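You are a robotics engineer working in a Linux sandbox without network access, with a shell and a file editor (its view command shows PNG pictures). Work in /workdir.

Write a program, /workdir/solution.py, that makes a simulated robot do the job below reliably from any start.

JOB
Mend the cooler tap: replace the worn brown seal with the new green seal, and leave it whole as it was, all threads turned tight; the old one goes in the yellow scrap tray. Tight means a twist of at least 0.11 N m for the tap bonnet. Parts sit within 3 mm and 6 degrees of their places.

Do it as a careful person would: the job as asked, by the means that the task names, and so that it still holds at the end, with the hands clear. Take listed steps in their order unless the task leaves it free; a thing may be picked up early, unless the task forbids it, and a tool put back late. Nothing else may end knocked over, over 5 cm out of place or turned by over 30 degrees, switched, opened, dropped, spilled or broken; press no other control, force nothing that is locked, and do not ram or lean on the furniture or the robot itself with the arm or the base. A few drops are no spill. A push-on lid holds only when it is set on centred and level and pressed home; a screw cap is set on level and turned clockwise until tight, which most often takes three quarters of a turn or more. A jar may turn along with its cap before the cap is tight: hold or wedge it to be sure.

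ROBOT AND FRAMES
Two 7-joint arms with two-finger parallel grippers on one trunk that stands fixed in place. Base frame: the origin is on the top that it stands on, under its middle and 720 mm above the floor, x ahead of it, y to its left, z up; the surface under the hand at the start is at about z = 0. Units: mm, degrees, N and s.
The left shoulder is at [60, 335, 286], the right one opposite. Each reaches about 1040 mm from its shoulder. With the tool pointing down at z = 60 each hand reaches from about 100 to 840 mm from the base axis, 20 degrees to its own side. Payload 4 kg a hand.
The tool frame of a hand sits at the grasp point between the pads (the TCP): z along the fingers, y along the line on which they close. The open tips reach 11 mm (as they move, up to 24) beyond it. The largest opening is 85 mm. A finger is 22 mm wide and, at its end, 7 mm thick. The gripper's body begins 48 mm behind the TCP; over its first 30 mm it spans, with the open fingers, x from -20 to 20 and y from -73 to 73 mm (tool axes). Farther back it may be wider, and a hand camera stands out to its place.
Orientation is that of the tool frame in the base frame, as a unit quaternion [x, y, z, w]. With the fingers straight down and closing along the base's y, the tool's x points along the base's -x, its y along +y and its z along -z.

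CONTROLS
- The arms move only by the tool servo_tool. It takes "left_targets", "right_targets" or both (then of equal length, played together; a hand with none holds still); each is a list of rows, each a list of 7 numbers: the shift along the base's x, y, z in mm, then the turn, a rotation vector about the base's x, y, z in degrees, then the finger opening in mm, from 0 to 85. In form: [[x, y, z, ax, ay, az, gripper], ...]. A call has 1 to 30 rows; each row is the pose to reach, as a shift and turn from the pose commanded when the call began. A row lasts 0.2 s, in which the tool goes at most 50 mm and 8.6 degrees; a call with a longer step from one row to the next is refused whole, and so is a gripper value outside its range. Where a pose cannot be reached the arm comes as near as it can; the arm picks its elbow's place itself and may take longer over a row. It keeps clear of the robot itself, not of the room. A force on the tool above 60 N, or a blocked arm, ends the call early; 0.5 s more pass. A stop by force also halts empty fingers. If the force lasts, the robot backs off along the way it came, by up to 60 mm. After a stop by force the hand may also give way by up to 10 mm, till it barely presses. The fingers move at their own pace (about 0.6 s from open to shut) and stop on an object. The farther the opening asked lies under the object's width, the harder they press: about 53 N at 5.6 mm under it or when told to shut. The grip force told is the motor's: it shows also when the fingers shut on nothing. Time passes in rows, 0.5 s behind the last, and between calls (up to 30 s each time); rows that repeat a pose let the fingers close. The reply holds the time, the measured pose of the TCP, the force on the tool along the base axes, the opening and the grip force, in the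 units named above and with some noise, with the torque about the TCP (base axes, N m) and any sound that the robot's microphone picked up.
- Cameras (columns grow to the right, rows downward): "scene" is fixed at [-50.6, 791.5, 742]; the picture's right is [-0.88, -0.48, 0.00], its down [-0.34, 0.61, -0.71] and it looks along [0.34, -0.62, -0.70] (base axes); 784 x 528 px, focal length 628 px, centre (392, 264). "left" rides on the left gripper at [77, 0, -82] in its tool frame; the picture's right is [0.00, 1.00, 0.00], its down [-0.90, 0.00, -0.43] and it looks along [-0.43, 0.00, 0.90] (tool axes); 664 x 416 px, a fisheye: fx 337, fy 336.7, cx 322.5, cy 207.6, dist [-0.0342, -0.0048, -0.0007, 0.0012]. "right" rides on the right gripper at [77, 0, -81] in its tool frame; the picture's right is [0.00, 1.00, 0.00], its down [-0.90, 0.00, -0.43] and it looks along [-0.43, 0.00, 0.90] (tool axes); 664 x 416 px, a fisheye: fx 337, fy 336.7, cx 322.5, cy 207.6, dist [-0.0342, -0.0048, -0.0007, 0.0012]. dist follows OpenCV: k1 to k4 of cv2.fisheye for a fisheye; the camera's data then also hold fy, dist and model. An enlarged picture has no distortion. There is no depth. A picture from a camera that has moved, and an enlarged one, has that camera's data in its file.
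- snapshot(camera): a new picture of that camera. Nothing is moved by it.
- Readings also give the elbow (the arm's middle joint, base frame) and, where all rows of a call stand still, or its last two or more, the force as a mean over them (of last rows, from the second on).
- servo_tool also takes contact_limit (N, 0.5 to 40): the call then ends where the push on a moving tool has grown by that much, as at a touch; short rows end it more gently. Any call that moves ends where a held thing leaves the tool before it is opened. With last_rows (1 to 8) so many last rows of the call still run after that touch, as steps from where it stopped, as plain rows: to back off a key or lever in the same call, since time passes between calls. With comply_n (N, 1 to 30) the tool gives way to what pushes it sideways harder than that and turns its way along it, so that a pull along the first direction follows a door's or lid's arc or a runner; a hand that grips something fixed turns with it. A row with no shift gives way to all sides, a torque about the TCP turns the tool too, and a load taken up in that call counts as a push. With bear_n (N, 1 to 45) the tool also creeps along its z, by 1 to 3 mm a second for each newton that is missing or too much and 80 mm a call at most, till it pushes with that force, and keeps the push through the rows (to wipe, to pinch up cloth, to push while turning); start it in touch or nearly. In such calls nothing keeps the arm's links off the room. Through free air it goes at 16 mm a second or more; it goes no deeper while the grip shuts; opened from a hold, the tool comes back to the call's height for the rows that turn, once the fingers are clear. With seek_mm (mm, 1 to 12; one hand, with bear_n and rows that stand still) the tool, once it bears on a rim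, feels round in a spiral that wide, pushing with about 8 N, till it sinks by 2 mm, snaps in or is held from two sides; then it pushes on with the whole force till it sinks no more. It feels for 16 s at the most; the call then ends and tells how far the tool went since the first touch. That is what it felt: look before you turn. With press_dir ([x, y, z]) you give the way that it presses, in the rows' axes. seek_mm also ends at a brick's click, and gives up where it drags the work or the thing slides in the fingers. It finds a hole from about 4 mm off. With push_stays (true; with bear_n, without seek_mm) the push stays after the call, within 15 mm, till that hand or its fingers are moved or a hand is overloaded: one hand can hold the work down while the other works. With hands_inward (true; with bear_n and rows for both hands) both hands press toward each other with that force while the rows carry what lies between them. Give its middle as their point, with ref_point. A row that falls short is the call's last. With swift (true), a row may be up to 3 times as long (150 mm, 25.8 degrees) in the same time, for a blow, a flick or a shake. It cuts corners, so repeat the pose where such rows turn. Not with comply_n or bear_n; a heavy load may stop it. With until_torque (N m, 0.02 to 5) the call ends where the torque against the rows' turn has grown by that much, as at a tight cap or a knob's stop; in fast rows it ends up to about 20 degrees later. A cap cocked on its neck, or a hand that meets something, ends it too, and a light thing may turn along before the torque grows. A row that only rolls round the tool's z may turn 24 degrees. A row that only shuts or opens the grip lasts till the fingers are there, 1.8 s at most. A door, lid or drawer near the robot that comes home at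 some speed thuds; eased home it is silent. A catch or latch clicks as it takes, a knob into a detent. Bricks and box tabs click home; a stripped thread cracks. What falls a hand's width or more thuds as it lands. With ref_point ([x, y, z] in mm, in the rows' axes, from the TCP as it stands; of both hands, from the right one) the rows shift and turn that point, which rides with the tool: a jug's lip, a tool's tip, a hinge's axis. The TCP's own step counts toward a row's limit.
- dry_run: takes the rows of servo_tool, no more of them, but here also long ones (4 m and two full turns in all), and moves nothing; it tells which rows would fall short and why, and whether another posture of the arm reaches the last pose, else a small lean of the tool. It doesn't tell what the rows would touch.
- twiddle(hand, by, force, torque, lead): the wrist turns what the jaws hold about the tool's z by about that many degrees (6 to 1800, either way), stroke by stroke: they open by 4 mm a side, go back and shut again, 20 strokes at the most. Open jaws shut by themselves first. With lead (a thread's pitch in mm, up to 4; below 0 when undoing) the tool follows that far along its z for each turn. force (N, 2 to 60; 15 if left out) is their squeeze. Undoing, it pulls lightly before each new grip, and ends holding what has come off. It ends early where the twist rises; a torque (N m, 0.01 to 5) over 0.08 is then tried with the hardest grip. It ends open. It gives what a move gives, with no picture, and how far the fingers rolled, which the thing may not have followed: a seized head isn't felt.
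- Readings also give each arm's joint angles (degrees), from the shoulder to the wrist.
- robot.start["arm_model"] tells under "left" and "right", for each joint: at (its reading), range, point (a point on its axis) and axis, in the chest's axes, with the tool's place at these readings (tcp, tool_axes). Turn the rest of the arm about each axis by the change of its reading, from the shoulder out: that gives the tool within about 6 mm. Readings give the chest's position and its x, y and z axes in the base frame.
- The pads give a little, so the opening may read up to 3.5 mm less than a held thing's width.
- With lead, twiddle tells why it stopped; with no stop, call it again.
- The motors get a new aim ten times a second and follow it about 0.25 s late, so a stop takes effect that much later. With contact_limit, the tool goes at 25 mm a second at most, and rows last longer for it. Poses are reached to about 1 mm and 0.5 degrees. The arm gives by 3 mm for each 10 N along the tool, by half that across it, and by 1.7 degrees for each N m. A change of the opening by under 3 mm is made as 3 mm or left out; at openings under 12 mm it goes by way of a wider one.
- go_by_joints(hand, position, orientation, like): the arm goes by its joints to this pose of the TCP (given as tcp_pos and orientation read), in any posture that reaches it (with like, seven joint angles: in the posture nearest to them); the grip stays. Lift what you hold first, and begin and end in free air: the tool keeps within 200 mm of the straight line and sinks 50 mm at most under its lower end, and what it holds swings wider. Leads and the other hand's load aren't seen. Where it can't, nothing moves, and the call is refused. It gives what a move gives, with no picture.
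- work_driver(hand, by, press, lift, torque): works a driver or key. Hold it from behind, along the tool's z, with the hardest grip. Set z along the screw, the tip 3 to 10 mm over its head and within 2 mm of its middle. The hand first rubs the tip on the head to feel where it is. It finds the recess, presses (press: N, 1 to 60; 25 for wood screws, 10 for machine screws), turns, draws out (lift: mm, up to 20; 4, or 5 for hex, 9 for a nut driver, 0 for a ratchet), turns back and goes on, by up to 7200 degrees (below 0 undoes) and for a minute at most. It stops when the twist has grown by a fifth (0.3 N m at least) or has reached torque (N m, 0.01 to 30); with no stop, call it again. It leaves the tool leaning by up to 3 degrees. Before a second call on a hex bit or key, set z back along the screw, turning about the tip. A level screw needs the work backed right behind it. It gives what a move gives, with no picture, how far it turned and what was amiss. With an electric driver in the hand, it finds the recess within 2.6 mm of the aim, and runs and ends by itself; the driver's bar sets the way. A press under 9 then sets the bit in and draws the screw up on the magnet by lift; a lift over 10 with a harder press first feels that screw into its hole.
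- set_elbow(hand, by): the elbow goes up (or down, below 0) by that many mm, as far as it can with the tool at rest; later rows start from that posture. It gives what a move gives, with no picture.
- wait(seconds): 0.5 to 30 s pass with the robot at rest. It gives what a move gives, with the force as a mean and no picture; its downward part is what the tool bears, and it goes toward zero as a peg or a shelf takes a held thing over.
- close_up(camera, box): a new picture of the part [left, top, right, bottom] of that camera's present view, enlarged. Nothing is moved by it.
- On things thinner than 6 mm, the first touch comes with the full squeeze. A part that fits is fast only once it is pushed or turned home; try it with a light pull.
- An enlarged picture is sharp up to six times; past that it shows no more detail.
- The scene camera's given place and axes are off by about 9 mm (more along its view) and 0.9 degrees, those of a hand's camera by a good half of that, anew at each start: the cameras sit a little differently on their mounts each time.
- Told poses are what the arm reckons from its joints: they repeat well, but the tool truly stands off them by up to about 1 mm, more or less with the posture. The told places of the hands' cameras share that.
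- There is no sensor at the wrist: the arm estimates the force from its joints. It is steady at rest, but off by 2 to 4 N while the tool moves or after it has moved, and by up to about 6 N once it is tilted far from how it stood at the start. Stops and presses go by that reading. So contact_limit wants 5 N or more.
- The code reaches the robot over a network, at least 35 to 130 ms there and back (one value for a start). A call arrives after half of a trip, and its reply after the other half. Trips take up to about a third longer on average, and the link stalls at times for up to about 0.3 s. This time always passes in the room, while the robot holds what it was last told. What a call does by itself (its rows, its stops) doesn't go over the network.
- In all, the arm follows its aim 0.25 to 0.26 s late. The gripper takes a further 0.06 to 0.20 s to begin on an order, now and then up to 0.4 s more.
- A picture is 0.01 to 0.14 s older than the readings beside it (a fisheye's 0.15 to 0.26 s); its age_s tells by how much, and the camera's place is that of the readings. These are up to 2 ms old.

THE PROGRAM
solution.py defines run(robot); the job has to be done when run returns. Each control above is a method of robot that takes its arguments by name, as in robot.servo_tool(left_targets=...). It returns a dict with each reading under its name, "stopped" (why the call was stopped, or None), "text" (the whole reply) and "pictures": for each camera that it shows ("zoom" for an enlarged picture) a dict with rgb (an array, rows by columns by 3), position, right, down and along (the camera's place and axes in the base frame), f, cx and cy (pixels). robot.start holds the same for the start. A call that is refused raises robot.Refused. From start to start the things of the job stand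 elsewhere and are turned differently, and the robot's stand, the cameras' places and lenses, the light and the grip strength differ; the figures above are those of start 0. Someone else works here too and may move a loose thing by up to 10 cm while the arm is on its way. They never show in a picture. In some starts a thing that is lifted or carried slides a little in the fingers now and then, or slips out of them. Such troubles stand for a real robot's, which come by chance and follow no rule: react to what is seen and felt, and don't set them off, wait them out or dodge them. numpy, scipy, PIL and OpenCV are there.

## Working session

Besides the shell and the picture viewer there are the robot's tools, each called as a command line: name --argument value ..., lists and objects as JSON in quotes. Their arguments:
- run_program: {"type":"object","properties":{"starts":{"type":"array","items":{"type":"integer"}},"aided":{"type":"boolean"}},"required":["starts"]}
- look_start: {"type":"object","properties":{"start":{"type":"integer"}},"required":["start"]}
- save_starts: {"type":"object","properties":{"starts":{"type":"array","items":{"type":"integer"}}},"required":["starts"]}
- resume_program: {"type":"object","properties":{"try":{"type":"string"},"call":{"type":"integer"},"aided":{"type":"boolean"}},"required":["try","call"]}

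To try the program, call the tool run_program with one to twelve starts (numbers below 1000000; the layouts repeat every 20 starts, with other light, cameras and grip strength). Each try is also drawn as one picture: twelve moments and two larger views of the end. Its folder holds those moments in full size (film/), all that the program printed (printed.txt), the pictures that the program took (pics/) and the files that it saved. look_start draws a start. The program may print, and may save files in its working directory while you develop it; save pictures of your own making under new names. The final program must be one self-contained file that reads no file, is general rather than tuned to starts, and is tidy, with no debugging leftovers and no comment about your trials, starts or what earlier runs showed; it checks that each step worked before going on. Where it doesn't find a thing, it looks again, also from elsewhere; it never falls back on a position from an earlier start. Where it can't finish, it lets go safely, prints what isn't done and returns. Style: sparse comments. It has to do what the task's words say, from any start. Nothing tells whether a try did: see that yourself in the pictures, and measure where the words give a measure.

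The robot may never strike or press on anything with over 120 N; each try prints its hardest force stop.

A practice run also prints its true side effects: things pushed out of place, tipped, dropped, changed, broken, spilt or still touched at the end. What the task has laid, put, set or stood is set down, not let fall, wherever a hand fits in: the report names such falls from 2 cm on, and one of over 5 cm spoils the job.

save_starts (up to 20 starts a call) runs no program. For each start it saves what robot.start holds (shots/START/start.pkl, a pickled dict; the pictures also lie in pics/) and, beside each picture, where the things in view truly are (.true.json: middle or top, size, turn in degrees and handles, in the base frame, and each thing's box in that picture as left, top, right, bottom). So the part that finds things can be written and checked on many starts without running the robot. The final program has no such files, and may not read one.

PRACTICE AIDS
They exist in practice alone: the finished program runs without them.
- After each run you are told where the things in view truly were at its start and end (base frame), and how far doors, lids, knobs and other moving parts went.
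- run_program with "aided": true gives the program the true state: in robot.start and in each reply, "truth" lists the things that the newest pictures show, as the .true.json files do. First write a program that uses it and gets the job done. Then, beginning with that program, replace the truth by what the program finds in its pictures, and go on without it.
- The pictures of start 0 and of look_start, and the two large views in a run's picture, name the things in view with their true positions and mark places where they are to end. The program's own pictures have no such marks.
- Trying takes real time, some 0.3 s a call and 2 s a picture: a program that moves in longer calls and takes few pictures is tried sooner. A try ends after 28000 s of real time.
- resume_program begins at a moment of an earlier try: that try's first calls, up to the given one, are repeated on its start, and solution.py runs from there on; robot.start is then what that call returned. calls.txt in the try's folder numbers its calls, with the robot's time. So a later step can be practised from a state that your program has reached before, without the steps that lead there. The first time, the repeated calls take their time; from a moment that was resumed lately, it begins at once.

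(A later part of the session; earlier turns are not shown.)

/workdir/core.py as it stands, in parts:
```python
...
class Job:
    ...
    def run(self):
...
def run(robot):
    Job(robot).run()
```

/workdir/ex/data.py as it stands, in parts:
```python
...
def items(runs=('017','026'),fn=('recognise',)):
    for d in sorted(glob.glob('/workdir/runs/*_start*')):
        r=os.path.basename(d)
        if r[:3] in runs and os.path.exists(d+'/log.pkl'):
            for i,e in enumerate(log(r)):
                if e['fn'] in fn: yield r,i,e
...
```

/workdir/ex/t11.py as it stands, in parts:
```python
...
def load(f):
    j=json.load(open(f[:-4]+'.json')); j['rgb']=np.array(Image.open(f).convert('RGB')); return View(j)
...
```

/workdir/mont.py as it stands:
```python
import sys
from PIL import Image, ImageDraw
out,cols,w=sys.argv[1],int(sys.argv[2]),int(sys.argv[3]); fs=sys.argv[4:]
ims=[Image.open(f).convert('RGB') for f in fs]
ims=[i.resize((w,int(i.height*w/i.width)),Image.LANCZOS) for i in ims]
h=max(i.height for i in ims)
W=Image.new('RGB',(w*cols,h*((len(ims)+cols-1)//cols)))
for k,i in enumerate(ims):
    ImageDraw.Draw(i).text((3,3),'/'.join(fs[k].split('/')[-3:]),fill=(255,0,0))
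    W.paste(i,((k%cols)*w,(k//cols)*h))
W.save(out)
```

run_program --starts '[280,281,282,283,284,285,286,288,289,290,291,271]'

```text
start 280: the program ran to its end; ended at 663 s after 400 calls; force stops 0; side effects: none; picture: runs/049_start280/film.png
truly, at the start (base frame, mm): new green seal middle [195.0, 512.0, 31.0], turned -97.0 degrees; tap bonnet middle [238.0, 300.0, 69.0], turned -90.0 degrees; blue tap paddle middle [217.0, 300.0, 97.0], turned -90.0 degrees; yellow scrap tray inside top [258.0, 80.0, 4.0], turned -90.0 degrees; cooler tap leaflet middle [434.0, 402.0, 133.0], turned -84.0 degrees; yellow scrap tray middle [258.0, 80.0, 13.0], turned -90.0 degrees; thing middle [429.0, -221.0, 43.0], turned 180.0 degrees; thing middle [605.0, -219.0, 44.0], turned 180.0 degrees
truly, at the end (base frame, mm): new green seal middle [238.0, 300.0, 71.0], turned 76.0 degrees; tap bonnet middle [238.0, 300.0, 69.0], turned 27.0 degrees; blue tap paddle middle [217.0, 300.0, 97.0], turned -89.0 degrees; worn brown seal middle [258.0, 80.0, 35.0], turned -103.0 degrees; yellow scrap tray inside top [258.0, 80.0, 4.0], turned -90.0 degrees; yellow scrap tray middle [258.0, 80.0, 13.0], turned -90.0 degrees; thing middle [429.0, -221.0, 43.0], turned 180.0 degrees
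done: find the tap
done: find the tray and the new seal
done: pull the paddle
done: unscrew the bonnet
done: take the spring out
done: scrap the worn seal
done: put the new seal in
done: put the spring in
the bonnet withstands 0.61 N m
done: screw the bonnet tight
done: press the paddle on

start 281: the program ran to its end; ended at 614 s after 380 calls; force stops 0; side effects: none; picture: runs/049_start281/film.png
truly, at the start (base frame, mm): new green seal middle [199.0, 183.0, 31.0], turned 133.0 degrees; tap bonnet middle [188.0, 0.0, 69.0], turned -90.0 degrees; blue tap paddle middle [167.0, 0.0, 97.0], turned -90.0 degrees; yellow scrap tray inside top [208.0, -220.0, 4.0], turned -90.0 degrees; cooler tap leaflet middle [532.0, -87.0, 133.0], turned -89.0 degrees; yellow scrap tray middle [208.0, -220.0, 13.0], turned -90.0 degrees
truly, at the end (base frame, mm): tap bonnet middle [188.0, 0.0, 69.0], turned -2.0 degrees; blue tap paddle middle [167.0, 0.0, 97.0], turned -91.0 degrees; worn brown seal middle [209.0, -221.0, 35.0], turned -91.0 degrees; yellow scrap tray inside top [208.0, -220.0, 4.0], turned -90.0 degrees; cooler tap leaflet middle [532.0, -87.0, 133.0], turned -89.0 degrees
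done: find the tap
done: find the tray and the new seal
done: pull the paddle
done: unscrew the bonnet
done: take the spring out
done: scrap the worn seal
done: put the new seal in
done: put the spring in
the bonnet withstands 0.74 N m
done: screw the bonnet tight
done: press the paddle on

start 282: the program ran to its end; ended at 571 s after 365 calls; force stops 0; side effects: none; picture: runs/049_start282/film.png
truly, at the start (base frame, mm): new green seal middle [444.0, -33.0, 31.0], turned -104.0 degrees; tap bonnet middle [350.0, -62.0, 69.0], turned 0.0 degrees; blue tap paddle middle [350.0, -83.0, 97.0], turned 0.0 degrees; yellow scrap tray inside top [570.0, -42.0, 4.0], turned 0.0 degrees; cooler tap leaflet middle [401.0, 229.0, 133.0], turned 16.0 degrees; yellow scrap tray middle [570.0, -42.0, 13.0], turned 0.0 degrees
truly, at the end (base frame, mm): new green seal middle [350.0, -63.0, 71.0], turned -105.0 degrees; tap bonnet middle [350.0, -62.0, 69.0], turned 0.0 degrees; blue tap paddle middle [349.0, -83.0, 97.0], turned -2.0 degrees; worn brown seal middle [570.0, -43.0, 35.0], turned -15.0 degrees; yellow scrap tray inside top [570.0, -42.0, 4.0], turned 0.0 degrees
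done: find the tap
done: find the tray and the new seal
done: pull the paddle
done: unscrew the bonnet
done: take the spring out
done: scrap the worn seal
done: put the new seal in
done: put the spring in
the fingers missed the bonnet; trying again
the bonnet withstands 0.51 N m
done: screw the bonnet tight
done: press the paddle on

start 283: the program ran to its end; ended at 549 s after 339 calls; force stops 0; side effects: none; picture: runs/049_start283/film.png
truly, at the start (base frame, mm): new green seal middle [175.0, 21.0, 31.0], turned 116.0 degrees; tap bonnet middle [350.0, -62.0, 69.0], turned 0.0 degrees; blue tap paddle middle [350.0, -83.0, 97.0], turned 0.0 degrees; yellow scrap tray inside top [570.0, -42.0, 4.0], turned 0.0 degrees; cooler tap leaflet middle [433.0, 213.0, 133.0], turned -15.0 degrees; yellow scrap tray middle [570.0, -42.0, 13.0], turned 0.0 degrees
truly, at the end (base frame, mm): new green seal middle [350.0, -62.0, 71.0], turned 84.0 degrees; tap bonnet middle [350.0, -62.0, 69.0], turned 90.0 degrees; blue tap paddle middle [350.0, -83.0, 97.0], turned 0.0 degrees; worn brown seal middle [571.0, -43.0, 35.0], turned -15.0 degrees; yellow scrap tray inside top [570.0, -42.0, 4.0], turned 0.0 degrees
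done: find the tap
done: find the tray and the new seal
done: pull the paddle
done: unscrew the bonnet
done: take the spring out
done: scrap the worn seal
done: put the new seal in
done: put the spring in
the bonnet withstands 0.46 N m
done: screw the bonnet tight
done: press the paddle on

start 284: the program ran to its end; ended at 692 s after 406 calls; force stops 0; side effects: none; picture: runs/049_start284/film.png
truly, at the start (base frame, mm): new green seal middle [162.0, 453.0, 31.0], turned 162.0 degrees; tap bonnet middle [238.0, 300.0, 69.0], turned -90.0 degrees; blue tap paddle middle [217.0, 300.0, 97.0], turned -90.0 degrees; yellow scrap tray inside top [258.0, 80.0, 4.0], turned -90.0 degrees; cooler tap leaflet middle [436.0, 397.0, 133.0], turned -94.0 degrees; yellow scrap tray middle [258.0, 80.0, 13.0], turned -90.0 degrees; thing middle [429.0, -221.0, 43.0], turned 180.0 degrees; thing middle [605.0, -219.0, 44.0], turned 180.0 degrees; thing middle [428.0, 821.0, 42.0], turned 180.0 degrees
truly, at the end (base frame, mm): new green seal middle [239.0, 300.0, 71.0], turned -136.0 degrees; tap bonnet middle [238.0, 300.0, 69.0], turned 62.0 degrees; blue tap paddle middle [217.0, 300.0, 97.0], turned -90.0 degrees; worn brown seal middle [259.0, 80.0, 35.0], turned -109.0 degrees; yellow scrap tray inside top [258.0, 80.0, 4.0], turned -90.0 degrees; yellow scrap tray middle [258.0, 80.0, 13.0], turned -90.0 degrees
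done: find the tap
done: find the tray and the new seal
done: pull the paddle
done: unscrew the bonnet
done: take the spring out
done: scrap the worn seal
done: put the new seal in
done: put the spring in
the bonnet withstands 0.43 N m
done: screw the bonnet tight
done: press the paddle on

start 285: the program ran to its end; ended at 634 s after 379 calls; force stops 0; side effects: none; picture: runs/049_start285/film.png
truly, at the start (base frame, mm): new green seal middle [206.0, 414.0, 31.0], turned 152.0 degrees; tap bonnet middle [288.0, 300.0, 69.0], turned -90.0 degrees; blue tap paddle middle [267.0, 300.0, 97.0], turned -90.0 degrees; yellow scrap tray inside top [308.0, 80.0, 4.0], turned -90.0 degrees; cooler tap leaflet middle [526.0, 396.0, 133.0], turned -72.0 degrees; yellow scrap tray middle [308.0, 80.0, 13.0], turned -90.0 degrees; thing middle [478.0, 821.0, 42.0], turned 180.0 degrees
truly, at the end (base frame, mm): new green seal middle [288.0, 300.0, 71.0], turned 111.0 degrees; tap bonnet middle [288.0, 300.0, 69.0], turned 0.0 degrees; blue tap paddle middle [267.0, 299.0, 97.0], turned -88.0 degrees; worn brown seal middle [307.0, 81.0, 35.0], turned -105.0 degrees; yellow scrap tray inside top [308.0, 80.0, 4.0], turned -90.0 degrees; yellow scrap tray middle [308.0, 80.0, 13.0], turned -90.0 degrees
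done: find the tap
done: find the tray and the new seal
done: pull the paddle
done: unscrew the bonnet
done: take the spring out
done: scrap the worn seal
a part slipped out of the fingers; trying again
done: put the new seal in
done: put the spring in
the bonnet withstands 0.86 N m
done: screw the bonnet tight
done: press the paddle on

start 286: the program ran to its end; ended at 1050 s after 646 calls; force stops 0; side effects: none; picture: runs/049_start286/film.png
truly, at the start (base frame, mm): new green seal middle [406.0, 329.0, 31.0], turned 110.0 degrees; tap bonnet middle [288.0, 300.0, 69.0], turned -90.0 degrees; blue tap paddle middle [267.0, 300.0, 97.0], turned -90.0 degrees; yellow scrap tray inside top [308.0, 80.0, 4.0], turned -90.0 degrees; yellow scrap tray middle [308.0, 80.0, 13.0], turned -90.0 degrees; cooler tap leaflet middle [567.0, 337.0, 133.0], turned -93.0 degrees; thing middle [479.0, -221.0, 43.0], turned 180.0 degrees
truly, at the end (base frame, mm): new green seal middle [288.0, 300.0, 71.0], turned -161.0 degrees; tap bonnet middle [288.0, 300.0, 69.0], turned -1.0 degrees; blue tap paddle middle [267.0, 300.0, 97.0], turned -90.0 degrees; worn brown seal middle [308.0, 81.0, 35.0], turned -104.0 degrees; yellow scrap tray inside top [308.0, 80.0, 4.0], turned -90.0 degrees; yellow scrap tray middle [308.0, 80.0, 13.0], turned -90.0 degrees
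done: find the tap
done: find the tray and the new seal
done: pull the paddle
done: unscrew the bonnet
done: take the spring out
done: scrap the worn seal
done: put the new seal in
done: put the spring in
the bonnet withstands 0.89 N m
done: screw the bonnet tight
a part slipped out of the fingers; trying again
a part slipped out of the fingers; trying again
done: press the paddle on

start 288: the program ran to its end; ended at 628 s after 383 calls; force stops 0; side effects: none; picture: runs/049_start288/film.png
truly, at the start (base frame, mm): new green seal middle [99.0, 215.0, 31.0], turned 94.0 degrees; tap bonnet middle [288.0, 300.0, 69.0], turned -90.0 degrees; blue tap paddle middle [267.0, 300.0, 97.0], turned -90.0 degrees; yellow scrap tray inside top [308.0, 80.0, 4.0], turned -90.0 degrees; cooler tap leaflet middle [577.0, 367.0, 133.0], turned -106.0 degrees; yellow scrap tray middle [308.0, 80.0, 13.0], turned -90.0 degrees; thing middle [479.0, -221.0, 43.0], turned 180.0 degrees
truly, at the end (base frame, mm): new green seal middle [288.0, 300.0, 71.0], turned 168.0 degrees; tap bonnet middle [288.0, 300.0, 69.0], turned 1.0 degrees; blue tap paddle middle [267.0, 299.0, 97.0], turned -89.0 degrees; worn brown seal middle [308.0, 80.0, 35.0], turned -103.0 degrees; yellow scrap tray inside top [308.0, 80.0, 4.0], turned -90.0 degrees; yellow scrap tray middle [308.0, 80.0, 13.0], turned -90.0 degrees
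done: find the tap
done: find the tray and the new seal
done: pull the paddle
done: unscrew the bonnet
done: take the spring out
done: scrap the worn seal
done: put the new seal in
done: put the spring in
the bonnet withstands 1.00 N m
done: screw the bonnet tight
done: press the paddle on

start 289: the program ran to its end; ended at 662 s after 416 calls; force stops 0; side effects: none; picture: runs/049_start289/film.png
truly, at the start (base frame, mm): new green seal middle [196.0, 195.0, 31.0], turned -30.0 degrees; tap bonnet middle [188.0, 0.0, 69.0], turned -90.0 degrees; blue tap paddle middle [167.0, 0.0, 97.0], turned -90.0 degrees; yellow scrap tray inside top [208.0, -220.0, 4.0], turned -90.0 degrees; cooler tap leaflet middle [526.0, -112.0, 133.0], turned -93.0 degrees; thing middle [378.0, 521.0, 42.0], turned 180.0 degrees; yellow scrap tray middle [208.0, -220.0, 13.0], turned -90.0 degrees; thing middle [556.0, 522.0, 43.0], turned 180.0 degrees
truly, at the end (base frame, mm): new green seal middle [188.0, -1.0, 71.0], turned -31.0 degrees; tap bonnet middle [188.0, 0.0, 69.0], turned 17.0 degrees; blue tap paddle middle [167.0, 0.0, 97.0], turned -90.0 degrees; worn brown seal middle [208.0, -219.0, 35.0], turned -134.0 degrees; yellow scrap tray inside top [208.0, -220.0, 4.0], turned -90.0 degrees; cooler tap leaflet middle [526.0, -112.0, 133.0], turned -93.0 degrees
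done: find the tap
done: find the tray and the new seal
done: pull the paddle
done: unscrew the bonnet
done: take the spring out
done: scrap the worn seal
done: put the new seal in
the spring is not as it was; trying again
done: put the spring in
the bonnet withstands 0.50 N m
done: screw the bonnet tight
done: press the paddle on

start 290: the program ran to its end; ended at 569 s after 360 calls; force stops 0; side effects: none; picture: runs/049_start290/film.png
truly, at the start (base frame, mm): new green seal middle [225.0, 11.0, 31.0], turned 110.0 degrees; tap bonnet middle [288.0, -200.0, 69.0], turned -90.0 degrees; blue tap paddle middle [267.0, -200.0, 97.0], turned -90.0 degrees; yellow scrap tray inside top [183.0, -132.0, 4.0], turned 67.0 degrees; thing middle [479.0, -721.0, 43.0], turned 180.0 degrees; cooler tap leaflet middle [509.0, -128.0, 133.0], turned -73.0 degrees; thing middle [655.0, -719.0, 44.0], turned 180.0 degrees
truly, at the end (base frame, mm): tap bonnet middle [288.0, -200.0, 69.0], turned 101.0 degrees; blue tap paddle middle [267.0, -199.0, 97.0], turned -92.0 degrees; worn brown seal middle [183.0, -133.0, 35.0], turned -104.0 degrees; yellow scrap tray inside top [183.0, -132.0, 4.0], turned 67.0 degrees; cooler tap leaflet middle [509.0, -128.0, 133.0], turned -73.0 degrees
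done: find the tap
done: find the tray and the new seal
done: pull the paddle
done: unscrew the bonnet
done: take the spring out
done: scrap the worn seal
done: put the new seal in
done: put the spring in
the bonnet is not as it was; trying again
the bonnet withstands 0.36 N m
done: screw the bonnet tight
done: press the paddle on

start 291: the program ran to its end; ended at 603 s after 362 calls; force stops 0; side effects: none; picture: runs/049_start291/film.png
truly, at the start (base frame, mm): new green seal middle [165.0, -83.0, 31.0], turned 141.0 degrees; tap bonnet middle [350.0, -62.0, 69.0], turned 0.0 degrees; blue tap paddle middle [350.0, -83.0, 97.0], turned 0.0 degrees; yellow scrap tray inside top [570.0, -42.0, 4.0], turned 0.0 degrees; yellow scrap tray middle [570.0, -42.0, 13.0], turned 0.0 degrees; cooler tap leaflet middle [337.0, 202.0, 133.0], turned 2.0 degrees; thing middle [871.0, 129.0, 43.0], turned -90.0 degrees
truly, at the end (base frame, mm): new green seal middle [350.0, -62.0, 71.0], turned 153.0 degrees; tap bonnet middle [350.0, -62.0, 69.0], turned 105.0 degrees; blue tap paddle middle [349.0, -83.0, 97.0], turned -2.0 degrees; worn brown seal middle [569.0, -42.0, 35.0], turned -13.0 degrees; yellow scrap tray inside top [570.0, -42.0, 4.0], turned 0.0 degrees
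done: find the tap
done: find the tray and the new seal
done: pull the paddle
done: unscrew the bonnet
done: take the spring out
done: scrap the worn seal
done: put the new seal in
done: put the spring in
the bonnet withstands 0.66 N m
done: screw the bonnet tight
the paddle is not as it was; trying again
done: press the paddle on

start 271: the program ran to its end; ended at 677 s after 424 calls; force stops 0; side effects: none; picture: runs/049_start271/film.png
truly, at the start (base frame, mm): new green seal middle [165.0, -83.0, 31.0], turned 141.0 degrees; tap bonnet middle [350.0, -62.0, 69.0], turned 0.0 degrees; blue tap paddle middle [350.0, -83.0, 97.0], turned 0.0 degrees; yellow scrap tray inside top [570.0, -42.0, 4.0], turned 0.0 degrees; cooler tap leaflet middle [337.0, 202.0, 133.0], turned 2.0 degrees; yellow scrap tray middle [570.0, -42.0, 13.0], turned 0.0 degrees
truly, at the end (base frame, mm): new green seal middle [350.0, -62.0, 71.0], turned 126.0 degrees; tap bonnet middle [350.0, -62.0, 69.0], turned 90.0 degrees; blue tap paddle middle [350.0, -83.0, 97.0], turned 0.0 degrees; worn brown seal middle [571.0, -41.0, 35.0], turned -15.0 degrees; yellow scrap tray inside top [570.0, -42.0, 4.0], turned 0.0 degrees
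done: find the tap
done: find the tray and the new seal
done: pull the paddle
done: unscrew the bonnet
a part slipped out of the fingers; trying again
done: take the spring out
done: scrap the worn seal
done: put the new seal in
done: put the spring in
the bonnet withstands 0.73 N m
done: screw the bonnet tight
done: press the paddle on
```

View /workdir/runs/049_start281/film.png

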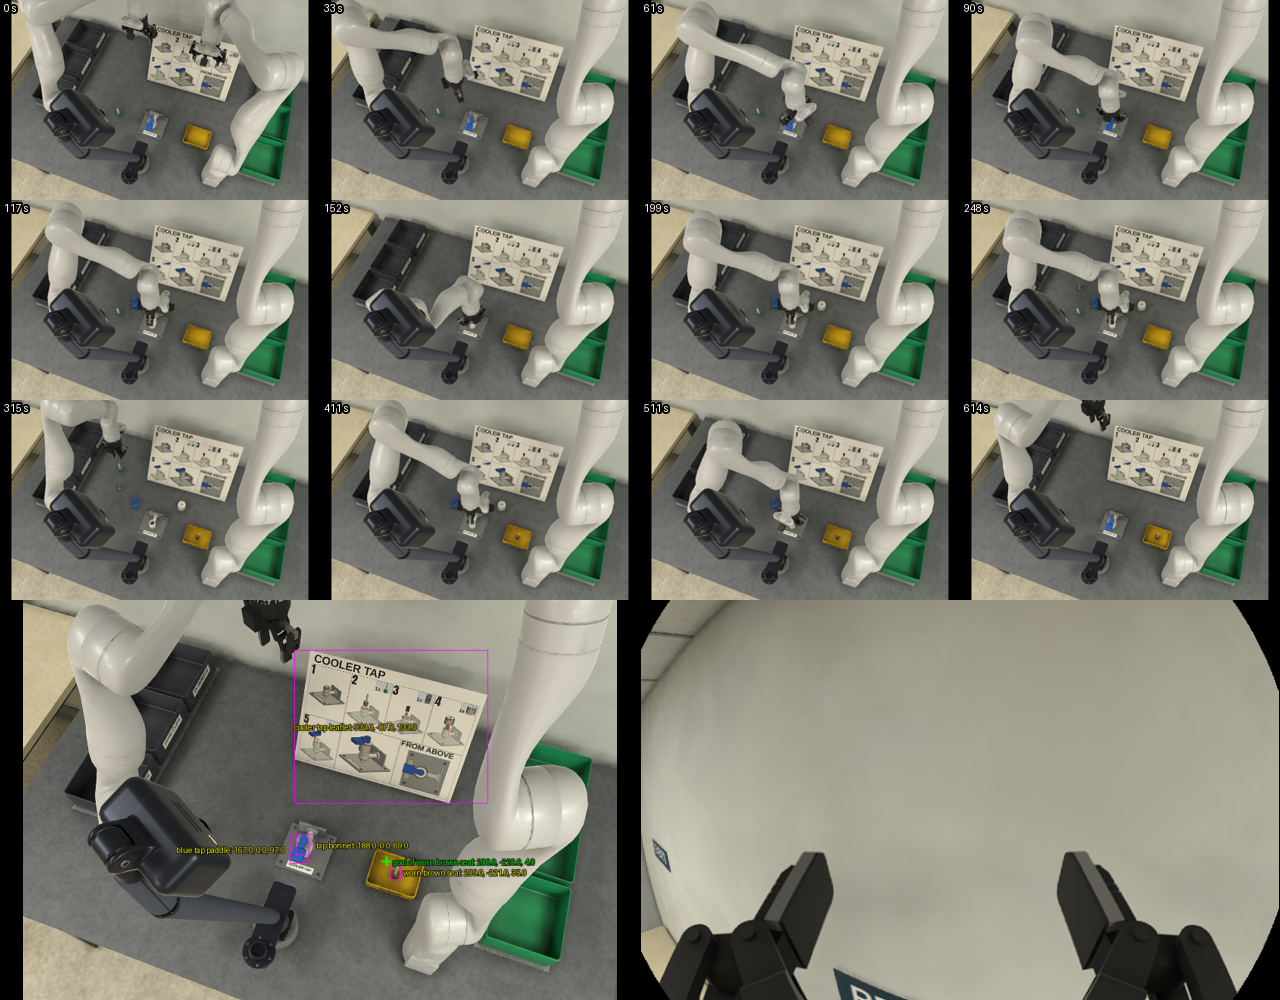

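```bash
cd /workdir; ls runs/049_start281 runs/049_start281/pics | head -30; ls runs/049_start281/pics/*.png | wc -l; ls runs/049_start281/pics/*zoom*.png | tail -22;  ls runs/049_start290/pics/*zoom*.png | tail -25
```

```text
runs/049_start281:
calls.txt
film
film.png
pics
printed.txt
solution.py

runs/049_start281/pics:
000_left.json
000_left.png
000_right.json
000_right.png
000_scene.json
000_scene.png
003_scene.json
003_scene.png
012_left.json
012_left.png
017_left.json
017_left.png
021_left.json
021_left.png
026_left.json
026_left.png
032_left.json
032_left.png
037_left.json
037_left.png
041_left.json
66
runs/049_start281/pics/092_zoom.png
runs/049_start281/pics/145_zoom.png
runs/049_start281/pics/171_zoom.png
runs/049_start281/pics/195_zoom.png
runs/049_start281/pics/200_zoom.png
runs/049_start281/pics/205_zoom.png
runs/049_start281/pics/225_zoom.png
runs/049_start281/pics/231_zoom.png
runs/049_start281/pics/236_zoom.png
runs/049_start281/pics/242_zoom.png
runs/049_start281/pics/248_zoom.png
runs/049_start281/pics/252_zoom.png
runs/049_start281/pics/277_zoom.png
runs/049_start281/pics/282_zoom.png
runs/049_start281/pics/287_zoom.png
runs/049_start281/pics/310_zoom.png
runs/049_start281/pics/315_zoom.png
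runs/049_start281/pics/320_zoom.png
runs/049_start281/pics/386_zoom.png
runs/049_start281/pics/392_zoom.png
runs/049_start281/pics/397_zoom.png
runs/049_start281/pics/420_zoom.png
runs/049_start290/pics/052_zoom.png
runs/049_start290/pics/060_zoom.png
runs/049_start290/pics/087_zoom.png
runs/049_start290/pics/143_zoom.png
runs/049_start290/pics/165_zoom.png
runs/049_start290/pics/189_zoom.png
runs/049_start290/pics/195_zoom.png
runs/049_start290/pics/199_zoom.png
runs/049_start290/pics/218_zoom.png
runs/049_start290/pics/223_zoom.png
runs/049_start290/pics/228_zoom.png
runs/049_start290/pics/254_zoom.png
runs/049_start290/pics/259_zoom.png
runs/049_start290/pics/263_zoom.png
runs/049_start290/pics/271_zoom.png
runs/049_start290/pics/272_zoom.png
runs/049_start290/pics/277_zoom.png
runs/049_start290/pics/282_zoom.png
runs/049_start290/pics/288_zoom.png
runs/049_start290/pics/293_zoom.png
runs/049_start290/pics/297_zoom.png
runs/049_start290/pics/361_zoom.png
runs/049_start290/pics/368_zoom.png
runs/049_start290/pics/372_zoom.png
runs/049_start290/pics/400_zoom.png
```

```bash
cd /workdir && a=runs/049_start281/pics; b=runs/049_start290/pics; python3 mont.py m0.png 6 210 $a/171_zoom.png $a/205_zoom.png $a/277_zoom.png $a/310_zoom.png $a/386_zoom.png $a/420_zoom.png $b/165_zoom.png $b/199_zoom.png $b/218_zoom.png $b/254_zoom.png $b/361_zoom.png $b/400_zoom.png
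```

```text
(no output)
```

View /workdir/m0.png

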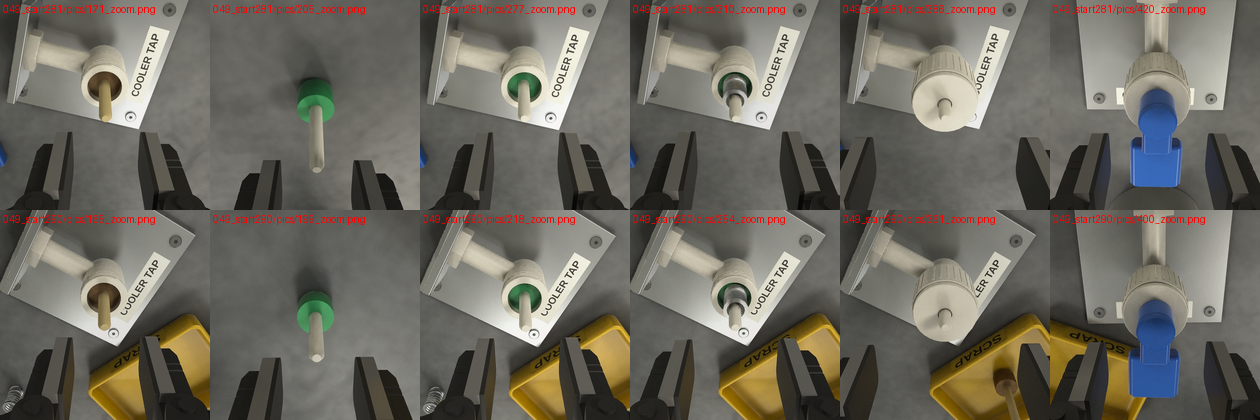

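run_program --starts '[292,293,294,295,296,297,298,299,300,301,310,347]'

```text
start 292: the program ran to its end; ended at 539 s after 321 calls; force stops 0; side effects: none; picture: runs/050_start292/film.png
truly, at the start (base frame, mm): new green seal middle [358.0, -167.0, 31.0], turned -79.0 degrees; tap bonnet middle [350.0, -62.0, 69.0], turned 0.0 degrees; blue tap paddle middle [350.0, -83.0, 97.0], turned 0.0 degrees; yellow scrap tray inside top [570.0, -42.0, 4.0], turned 0.0 degrees; cooler tap leaflet middle [450.0, 174.0, 133.0], turned 11.0 degrees; yellow scrap tray middle [570.0, -42.0, 13.0], turned 0.0 degrees; thing middle [871.0, 129.0, 43.0], turned -90.0 degrees
truly, at the end (base frame, mm): new green seal middle [350.0, -62.0, 71.0], turned -63.0 degrees; tap bonnet middle [350.0, -62.0, 69.0], turned 78.0 degrees; blue tap paddle middle [349.0, -83.0, 97.0], turned -2.0 degrees; worn brown seal middle [571.0, -44.0, 35.0], turned -14.0 degrees; yellow scrap tray inside top [570.0, -42.0, 4.0], turned 0.0 degrees
done: find the tap
done: find the tray and the new seal
done: pull the paddle
done: unscrew the bonnet
done: take the spring out
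done: scrap the worn seal
done: put the new seal in
done: put the spring in
the bonnet withstands 0.96 N m
done: screw the bonnet tight
done: press the paddle on

start 293: the program ran to its end; ended at 556 s after 357 calls; force stops 0; side effects: none; picture: runs/050_start293/film.png
truly, at the start (base frame, mm): new green seal middle [234.0, -54.0, 31.0], turned 153.0 degrees; tap bonnet middle [350.0, -62.0, 69.0], turned 0.0 degrees; blue tap paddle middle [350.0, -83.0, 97.0], turned 0.0 degrees; yellow scrap tray inside top [570.0, -42.0, 4.0], turned 0.0 degrees; cooler tap leaflet middle [467.0, 236.0, 133.0], turned -18.0 degrees; yellow scrap tray middle [570.0, -42.0, 13.0], turned 0.0 degrees
truly, at the end (base frame, mm): new green seal middle [350.0, -62.0, 71.0], turned 142.0 degrees; tap bonnet middle [350.0, -62.0, 69.0], turned 104.0 degrees; blue tap paddle middle [350.0, -83.0, 97.0], turned 0.0 degrees; worn brown seal middle [571.0, -41.0, 35.0], turned -15.0 degrees; yellow scrap tray inside top [570.0, -42.0, 4.0], turned 0.0 degrees
done: find the tap
done: find the tray and the new seal
done: pull the paddle
done: unscrew the bonnet
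done: take the spring out
done: scrap the worn seal
done: put the new seal in
done: put the spring in
the bonnet withstands 0.56 N m
done: screw the bonnet tight
done: press the paddle on

start 294: the program ran to its end; ended at 636 s after 383 calls; force stops 0; side effects: none; picture: runs/050_start294/film.png
truly, at the start (base frame, mm): new green seal middle [118.0, 277.0, 31.0], turned -124.0 degrees; tap bonnet middle [238.0, 300.0, 69.0], turned -90.0 degrees; blue tap paddle middle [217.0, 300.0, 97.0], turned -90.0 degrees; yellow scrap tray inside top [258.0, 80.0, 4.0], turned -90.0 degrees; thing middle [428.0, 821.0, 42.0], turned 180.0 degrees; cooler tap leaflet middle [498.0, 284.0, 133.0], turned -107.0 degrees; yellow scrap tray middle [258.0, 80.0, 13.0], turned -90.0 degrees; thing middle [606.0, 822.0, 43.0], turned -180.0 degrees; thing middle [429.0, -221.0, 43.0], turned 180.0 degrees
truly, at the end (base frame, mm): new green seal middle [238.0, 300.0, 71.0], turned -36.0 degrees; tap bonnet middle [238.0, 300.0, 69.0], turned 10.0 degrees; blue tap paddle middle [217.0, 300.0, 97.0], turned -89.0 degrees; worn brown seal middle [258.0, 80.0, 35.0], turned -104.0 degrees; yellow scrap tray inside top [258.0, 80.0, 4.0], turned -90.0 degrees; yellow scrap tray middle [258.0, 80.0, 13.0], turned -90.0 degrees
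done: find the tap
done: find the tray and the new seal
done: pull the paddle
done: unscrew the bonnet
done: take the spring out
done: scrap the worn seal
done: put the new seal in
done: put the spring in
the bonnet withstands 0.55 N m
done: screw the bonnet tight
done: press the paddle on

start 295: the program ran to its end; ended at 652 s after 383 calls; force stops 0; side effects: none; picture: runs/050_start295/film.png
truly, at the start (base frame, mm): new green seal middle [172.0, 206.0, 31.0], turned 148.0 degrees; tap bonnet middle [288.0, 300.0, 69.0], turned -90.0 degrees; blue tap paddle middle [267.0, 300.0, 97.0], turned -90.0 degrees; yellow scrap tray inside top [308.0, 80.0, 4.0], turned -90.0 degrees; yellow scrap tray middle [308.0, 80.0, 13.0], turned -90.0 degrees; cooler tap leaflet middle [534.0, 385.0, 133.0], turned -77.0 degrees; thing middle [479.0, -221.0, 43.0], turned 180.0 degrees; thing middle [478.0, 821.0, 42.0], turned 180.0 degrees; thing middle [655.0, -219.0, 44.0], turned 180.0 degrees
truly, at the end (base frame, mm): new green seal middle [288.0, 300.0, 71.0], turned -152.0 degrees; tap bonnet middle [288.0, 300.0, 69.0], turned 23.0 degrees; blue tap paddle middle [267.0, 300.0, 97.0], turned -91.0 degrees; worn brown seal middle [308.0, 80.0, 35.0], turned -104.0 degrees; yellow scrap tray inside top [308.0, 80.0, 4.0], turned -90.0 degrees; yellow scrap tray middle [308.0, 80.0, 13.0], turned -90.0 degrees
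done: find the tap
done: find the tray and the new seal
done: pull the paddle
done: unscrew the bonnet
done: take the spring out
done: scrap the worn seal
done: put the new seal in
done: put the spring in
the bonnet withstands 0.92 N m
done: screw the bonnet tight
the paddle is not as it was; trying again
done: press the paddle on

start 296: the program ran to its end; ended at 560 s after 333 calls; force stops 0; side effects: none; picture: runs/050_start296/film.png
truly, at the start (base frame, mm): new green seal middle [360.0, -188.0, 31.0], turned -52.0 degrees; tap bonnet middle [350.0, -62.0, 69.0], turned 0.0 degrees; blue tap paddle middle [350.0, -83.0, 97.0], turned 0.0 degrees; yellow scrap tray inside top [570.0, -42.0, 4.0], turned 0.0 degrees; cooler tap leaflet middle [473.0, 248.0, 133.0], turned -21.0 degrees; yellow scrap tray middle [570.0, -42.0, 13.0], turned 0.0 degrees
truly, at the end (base frame, mm): new green seal middle [350.0, -62.0, 71.0], turned -38.0 degrees; tap bonnet middle [350.0, -62.0, 69.0], turned 85.0 degrees; blue tap paddle middle [350.0, -83.0, 97.0], turned 1.0 degrees; worn brown seal middle [571.0, -40.0, 35.0], turned -15.0 degrees; yellow scrap tray inside top [570.0, -42.0, 4.0], turned 0.0 degrees
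done: find the tap
done: find the tray and the new seal
done: pull the paddle
done: unscrew the bonnet
done: take the spring out
done: scrap the worn seal
done: put the new seal in
done: put the spring in
the bonnet withstands 0.48 N m
done: screw the bonnet tight
done: press the paddle on

start 297: the program ran to its end; ended at 697 s after 414 calls; force stops 0; side effects: none; picture: runs/050_start297/film.png
truly, at the start (base frame, mm): new green seal middle [203.0, 181.0, 31.0], turned 121.0 degrees; tap bonnet middle [188.0, 0.0, 69.0], turned -90.0 degrees; blue tap paddle middle [167.0, 0.0, 97.0], turned -90.0 degrees; yellow scrap tray inside top [208.0, -220.0, 4.0], turned -90.0 degrees; cooler tap leaflet middle [470.0, -119.0, 133.0], turned -110.0 degrees; thing middle [379.0, -521.0, 43.0], turned 180.0 degrees; thing middle [555.0, -519.0, 44.0], turned 180.0 degrees; yellow scrap tray middle [208.0, -220.0, 13.0], turned -90.0 degrees
truly, at the end (base frame, mm): new green seal middle [188.0, 0.0, 71.0], turned 164.0 degrees; tap bonnet middle [188.0, 0.0, 69.0], turned -1.0 degrees; blue tap paddle middle [167.0, 0.0, 97.0], turned -91.0 degrees; worn brown seal middle [209.0, -219.0, 35.0], turned 150.0 degrees; yellow scrap tray inside top [208.0, -220.0, 4.0], turned -90.0 degrees; cooler tap leaflet middle [470.0, -119.0, 133.0], turned -110.0 degrees
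done: find the tap
done: find the tray and the new seal
done: pull the paddle
done: unscrew the bonnet
done: take the spring out
done: scrap the worn seal
a part slipped out of the fingers; trying again
done: put the new seal in
done: put the spring in
the bonnet withstands 0.95 N m
done: screw the bonnet tight
done: press the paddle on

start 298: the program ran to its end; ended at 563 s after 331 calls; force stops 0; side effects: none; picture: runs/050_start298/film.png
truly, at the start (base frame, mm): new green seal middle [223.0, -22.0, 31.0], turned -98.0 degrees; tap bonnet middle [350.0, -62.0, 69.0], turned 0.0 degrees; blue tap paddle middle [350.0, -83.0, 97.0], turned 0.0 degrees; yellow scrap tray inside top [570.0, -42.0, 4.0], turned 0.0 degrees; cooler tap leaflet middle [415.0, 197.0, 133.0], turned 15.0 degrees; yellow scrap tray middle [570.0, -42.0, 13.0], turned 0.0 degrees
truly, at the end (base frame, mm): new green seal middle [350.0, -62.0, 71.0], turned -96.0 degrees; tap bonnet middle [350.0, -62.0, 69.0], turned 89.0 degrees; blue tap paddle middle [349.0, -83.0, 97.0], turned -1.0 degrees; worn brown seal middle [570.0, -40.0, 35.0], turned -15.0 degrees; yellow scrap tray inside top [570.0, -42.0, 4.0], turned 0.0 degrees
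done: find the tap
done: find the tray and the new seal
done: pull the paddle
done: unscrew the bonnet
done: take the spring out
done: scrap the worn seal
done: put the new seal in
done: put the spring in
the bonnet withstands 0.39 N m
done: screw the bonnet tight
done: press the paddle on

start 299: the program ran to its end; ended at 773 s after 499 calls; force stops 0; side effects: none; picture: runs/050_start299/film.png
truly, at the start (base frame, mm): new green seal middle [343.0, 461.0, 31.0], turned -41.0 degrees; tap bonnet middle [288.0, 300.0, 69.0], turned -90.0 degrees; blue tap paddle middle [267.0, 300.0, 97.0], turned -90.0 degrees; yellow scrap tray inside top [308.0, 80.0, 4.0], turned -90.0 degrees; yellow scrap tray middle [308.0, 80.0, 13.0], turned -90.0 degrees; thing middle [479.0, -221.0, 43.0], turned 180.0 degrees; cooler tap leaflet middle [596.0, 259.0, 133.0], turned -92.0 degrees
truly, at the end (base frame, mm): new green seal middle [288.0, 300.0, 71.0], turned -86.0 degrees; tap spring middle [288.0, 300.0, 70.0], turned -86.0 degrees; tap bonnet middle [288.0, 300.0, 69.0], turned 1.0 degrees; blue tap paddle middle [267.0, 299.0, 97.0], turned -89.0 degrees; worn brown seal middle [307.0, 80.0, 35.0], turned -104.0 degrees; yellow scrap tray inside top [308.0, 80.0, 4.0], turned -90.0 degrees; yellow scrap tray middle [308.0, 80.0, 13.0], turned -90.0 degrees
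done: find the tap
done: find the tray and the new seal
done: pull the paddle
done: unscrew the bonnet
done: take the spring out
done: scrap the worn seal
done: put the new seal in
done: put the spring in
the bonnet withstands 0.52 N m
done: screw the bonnet tight
the paddle is not as it was; trying again
done: press the paddle on

start 300: the program ran to its end; ended at 638 s after 379 calls; force stops 0; side effects: none; picture: runs/050_start300/film.png
truly, at the start (base frame, mm): new green seal middle [195.0, 512.0, 31.0], turned -97.0 degrees; tap bonnet middle [238.0, 300.0, 69.0], turned -90.0 degrees; blue tap paddle middle [217.0, 300.0, 97.0], turned -90.0 degrees; yellow scrap tray inside top [258.0, 80.0, 4.0], turned -90.0 degrees; cooler tap leaflet middle [434.0, 402.0, 133.0], turned -84.0 degrees; yellow scrap tray middle [258.0, 80.0, 13.0], turned -90.0 degrees; thing middle [429.0, -221.0, 43.0], turned 180.0 degrees; thing middle [605.0, -219.0, 44.0], turned 180.0 degrees
truly, at the end (base frame, mm): new green seal middle [238.0, 300.0, 71.0], turned 82.0 degrees; tap bonnet middle [238.0, 300.0, 69.0], turned 58.0 degrees; blue tap paddle middle [217.0, 300.0, 97.0], turned -91.0 degrees; worn brown seal middle [257.0, 80.0, 35.0], turned -104.0 degrees; yellow scrap tray inside top [258.0, 80.0, 4.0], turned -90.0 degrees; yellow scrap tray middle [258.0, 80.0, 13.0], turned -90.0 degrees
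done: find the tap
done: find the tray and the new seal
done: pull the paddle
done: unscrew the bonnet
done: take the spring out
done: scrap the worn seal
done: put the new seal in
done: put the spring in
the bonnet withstands 0.39 N m
done: screw the bonnet tight
done: press the paddle on

start 301: the program ran to its end; ended at 840 s after 522 calls; force stops 0; side effects: none; picture: runs/050_start301/film.png
truly, at the start (base frame, mm): new green seal middle [199.0, 184.0, 31.0], turned 133.0 degrees; tap bonnet middle [188.0, 0.0, 69.0], turned -90.0 degrees; blue tap paddle middle [167.0, 0.0, 97.0], turned -90.0 degrees; yellow scrap tray inside top [208.0, -220.0, 4.0], turned -90.0 degrees; cooler tap leaflet middle [532.0, -87.0, 133.0], turned -89.0 degrees; yellow scrap tray middle [208.0, -220.0, 13.0], turned -90.0 degrees; thing middle [378.0, 521.0, 42.0], turned 180.0 degrees; thing middle [556.0, 522.0, 43.0], turned -180.0 degrees
truly, at the end (base frame, mm): tap bonnet middle [188.0, 0.0, 69.0], turned 1.0 degrees; blue tap paddle middle [167.0, 0.0, 97.0], turned -90.0 degrees; worn brown seal middle [207.0, -221.0, 35.0], turned -91.0 degrees; yellow scrap tray inside top [208.0, -220.0, 4.0], turned -90.0 degrees
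done: find the tap
done: find the tray and the new seal
done: pull the paddle
done: unscrew the bonnet
a part slipped out of the fingers; trying again
done: take the spring out
done: scrap the worn seal
done: put the new seal in
done: put the spring in
the bonnet withstands 0.68 N m
done: screw the bonnet tight
done: press the paddle on

start 310: the program ran to its end; ended at 533 s after 329 calls; force stops 0; side effects: none; picture: runs/050_start310/film.png
truly, at the start (base frame, mm): new green seal middle [225.0, 11.0, 31.0], turned 110.0 degrees; tap bonnet middle [288.0, -200.0, 69.0], turned -90.0 degrees; blue tap paddle middle [267.0, -200.0, 97.0], turned -90.0 degrees; yellow scrap tray inside top [183.0, -132.0, 4.0], turned 67.0 degrees; cooler tap leaflet middle [509.0, -128.0, 133.0], turned -73.0 degrees; thing middle [479.0, -721.0, 43.0], turned 180.0 degrees; thing middle [478.0, 321.0, 42.0], turned 180.0 degrees
truly, at the end (base frame, mm): tap bonnet middle [288.0, -200.0, 69.0], turned 9.0 degrees; blue tap paddle middle [267.0, -200.0, 97.0], turned -90.0 degrees; worn brown seal middle [183.0, -133.0, 35.0], turned -104.0 degrees; yellow scrap tray inside top [183.0, -132.0, 4.0], turned 67.0 degrees; cooler tap leaflet middle [509.0, -128.0, 133.0], turned -73.0 degrees
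done: find the tap
done: find the tray and the new seal
done: pull the paddle
done: unscrew the bonnet
done: take the spring out
done: scrap the worn seal
done: put the new seal in
done: put the spring in
the bonnet withstands 1.03 N m
done: screw the bonnet tight
done: press the paddle on

start 347: the program ran to its end; ended at 719 s after 447 calls; force stops 0; side effects: none; picture: runs/050_start347/film.png
truly, at the start (base frame, mm): new green seal middle [391.0, -167.0, 31.0], turned -125.0 degrees; tap bonnet middle [238.0, -350.0, 69.0], turned -90.0 degrees; blue tap paddle middle [217.0, -350.0, 97.0], turned -90.0 degrees; yellow scrap tray inside top [258.0, -570.0, 4.0], turned -90.0 degrees; cooler tap leaflet middle [529.0, -280.0, 133.0], turned -91.0 degrees; yellow scrap tray middle [258.0, -570.0, 13.0], turned -90.0 degrees; thing middle [428.0, 171.0, 42.0], turned 180.0 degrees; thing middle [606.0, 172.0, 43.0], turned 180.0 degrees
truly, at the end (base frame, mm): tap bonnet middle [238.0, -350.0, 69.0], turned 57.0 degrees; blue tap paddle middle [217.0, -350.0, 97.0], turned -90.0 degrees; worn brown seal middle [257.0, -569.0, 35.0], turned -178.0 degrees; yellow scrap tray inside top [258.0, -570.0, 4.0], turned -90.0 degrees
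done: find the tap
done: find the tray and the new seal
done: pull the paddle
done: unscrew the bonnet
done: take the spring out
done: scrap the worn seal
done: put the new seal in
done: put the spring in
the bonnet withstands 0.69 N m
done: screw the bonnet tight
done: press the paddle on
```

```bash
cd /workdir; python3 - <<'E'
import glob,json,subprocess,numpy as np
taps={299:(288,300),301:(188,0),310:(288,-200),347:(238,-350)}
files=[]
for s,t in taps.items():
    near=[]
    for f in sorted(glob.glob(f'runs/050_start{s}/pics/*_zoom.json')):
        d=json.load(open(f))
        p,a=np.array(d['position']),np.array(d['along'])
        q=p+a*(85-p[2])/a[2]
        if np.hypot(*(q[:2]-t))<12: near.append(f[:-5]+'.png')
    print(s,[n[-12:-9] for n in near])
    files+=near[-6:]
subprocess.run(['python3','mont.py','m0.png','6','210']+files)
E
```

```text
299 ['061', '092', '148', '175', '318', '354', '432', '544']
301 ['043', '063', '094', '145', '251', '353', '437', '529', '567']
310 ['062', '093', '148', '170', '227', '256', '332', '366']
347 ['063', '092', '147', '171', '306', '341', '454', '491']
```

View /workdir/m0.png

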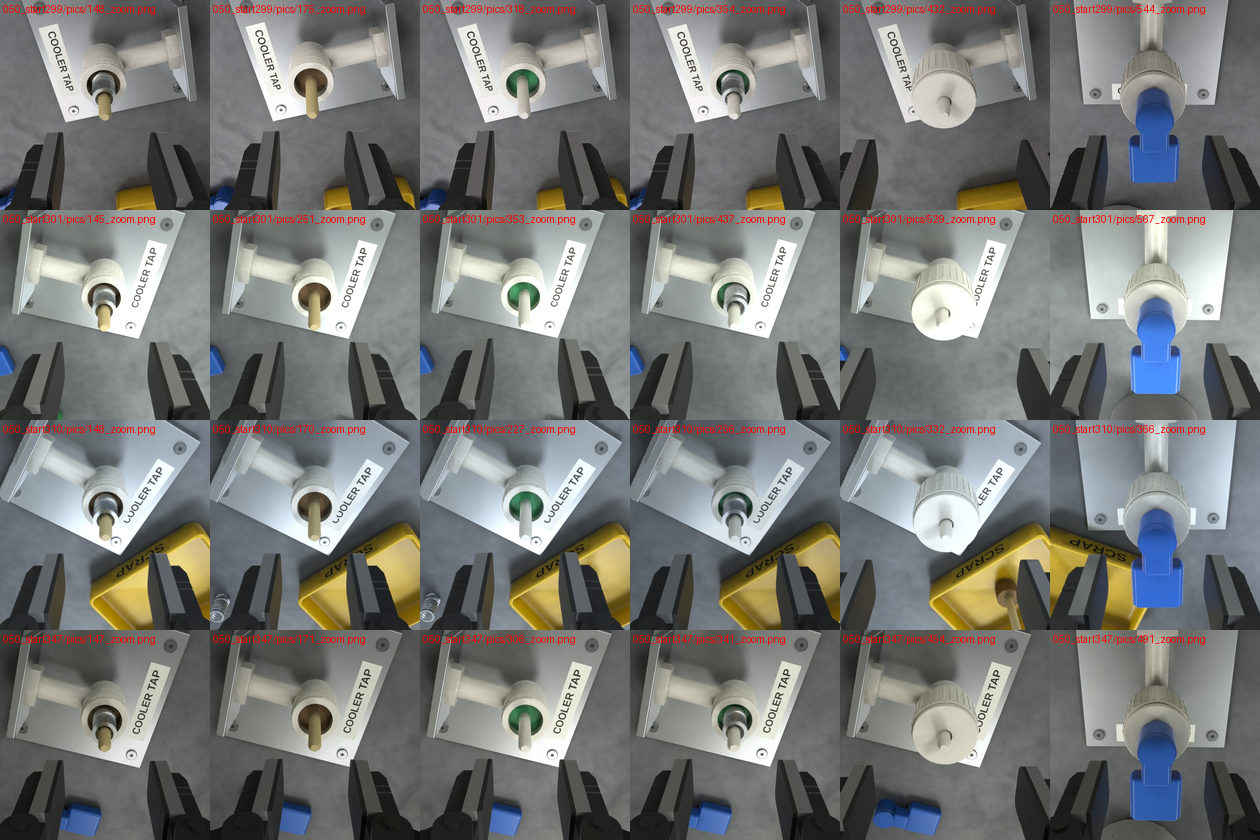

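View /workdir/runs/050_start299/film.png

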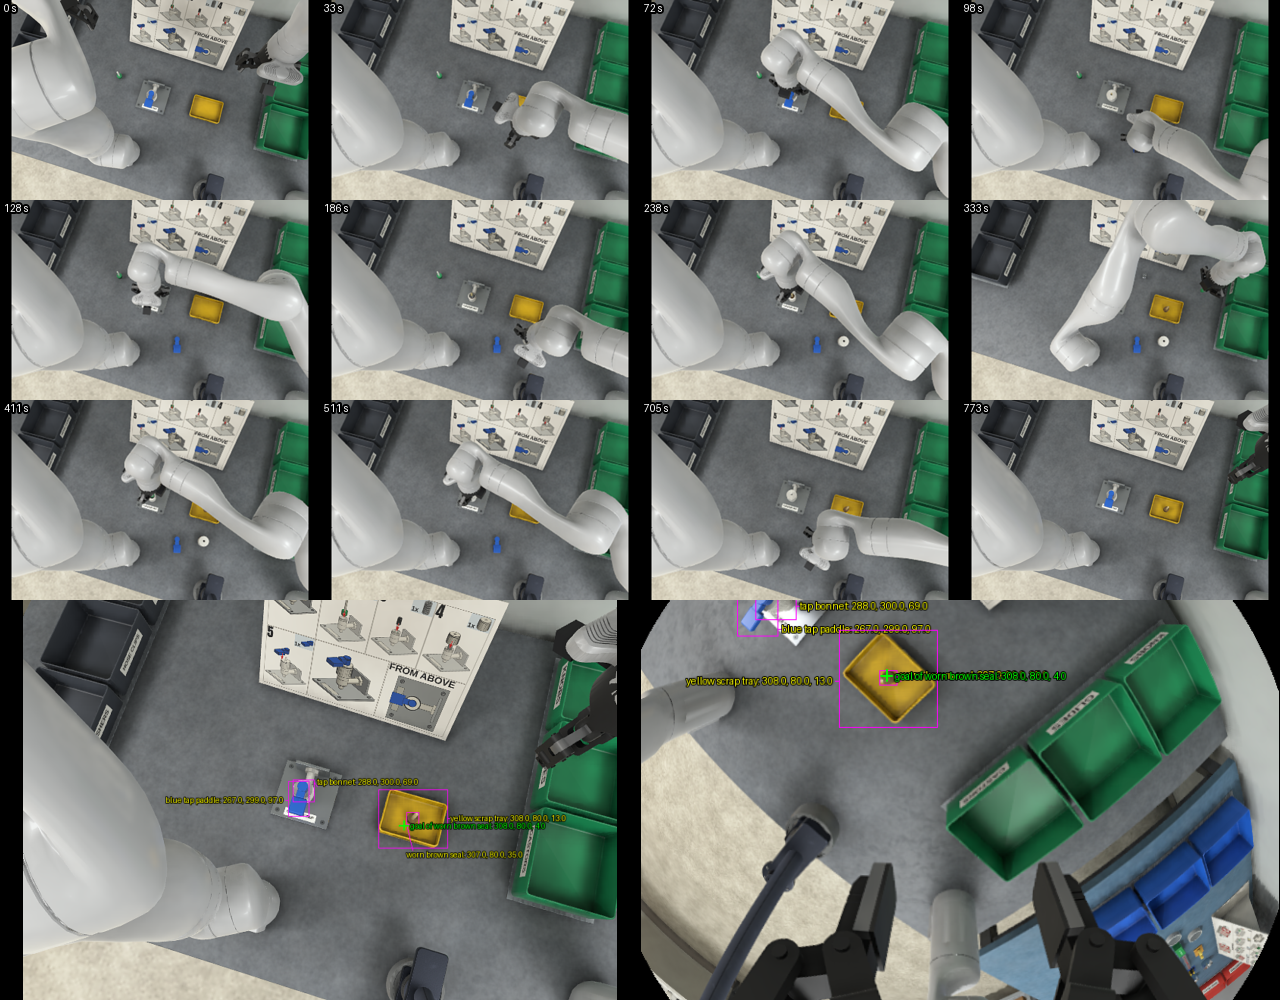

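```bash
cd /workdir && cmp solution.py runs/050_start347/solution.py && cmp solution.py runs/049_start280/solution.py && echo same; grep -n "#" solution.py | grep -v -- "-----"; grep -niE "trial|start ?[0-9]|layout|debug|truth|run 0|open\(|pickle|imwrite" solution.py; grep -h "trying again" runs/049_*/printed.txt runs/050_*/printed.txt | sort | uniq -c; grep -l slipped runs/049_*/printed.txt runs/050_*/printed.txt; grep -h withstands runs/049_*/printed.txt runs/050_*/printed.txt | sort | sed -n '1p;$p'
```

```text
same
703:        # The wrist flips over where the hand comes into line with the forearm, or bends back beyond it.
1361:        # In shadow, the bonnet's side is as dark as the table.
593:        def misfit(trial):
595:                view.mount(trial)
597:            return np.concatenate(errors + [trial * [0.1, 0.1, 0.1, 1, 1, 1]])
      6 a part slipped out of the fingers; trying again
      1 the bonnet is not as it was; trying again
      1 the fingers missed the bonnet; trying again
      3 the paddle is not as it was; trying again
      1 the spring is not as it was; trying again
runs/049_start271/printed.txt
runs/049_start285/printed.txt
runs/049_start286/printed.txt
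runs/050_start297/printed.txt
runs/050_start301/printed.txt
the bonnet withstands 0.36 N m
the bonnet withstands 1.03 N m
```

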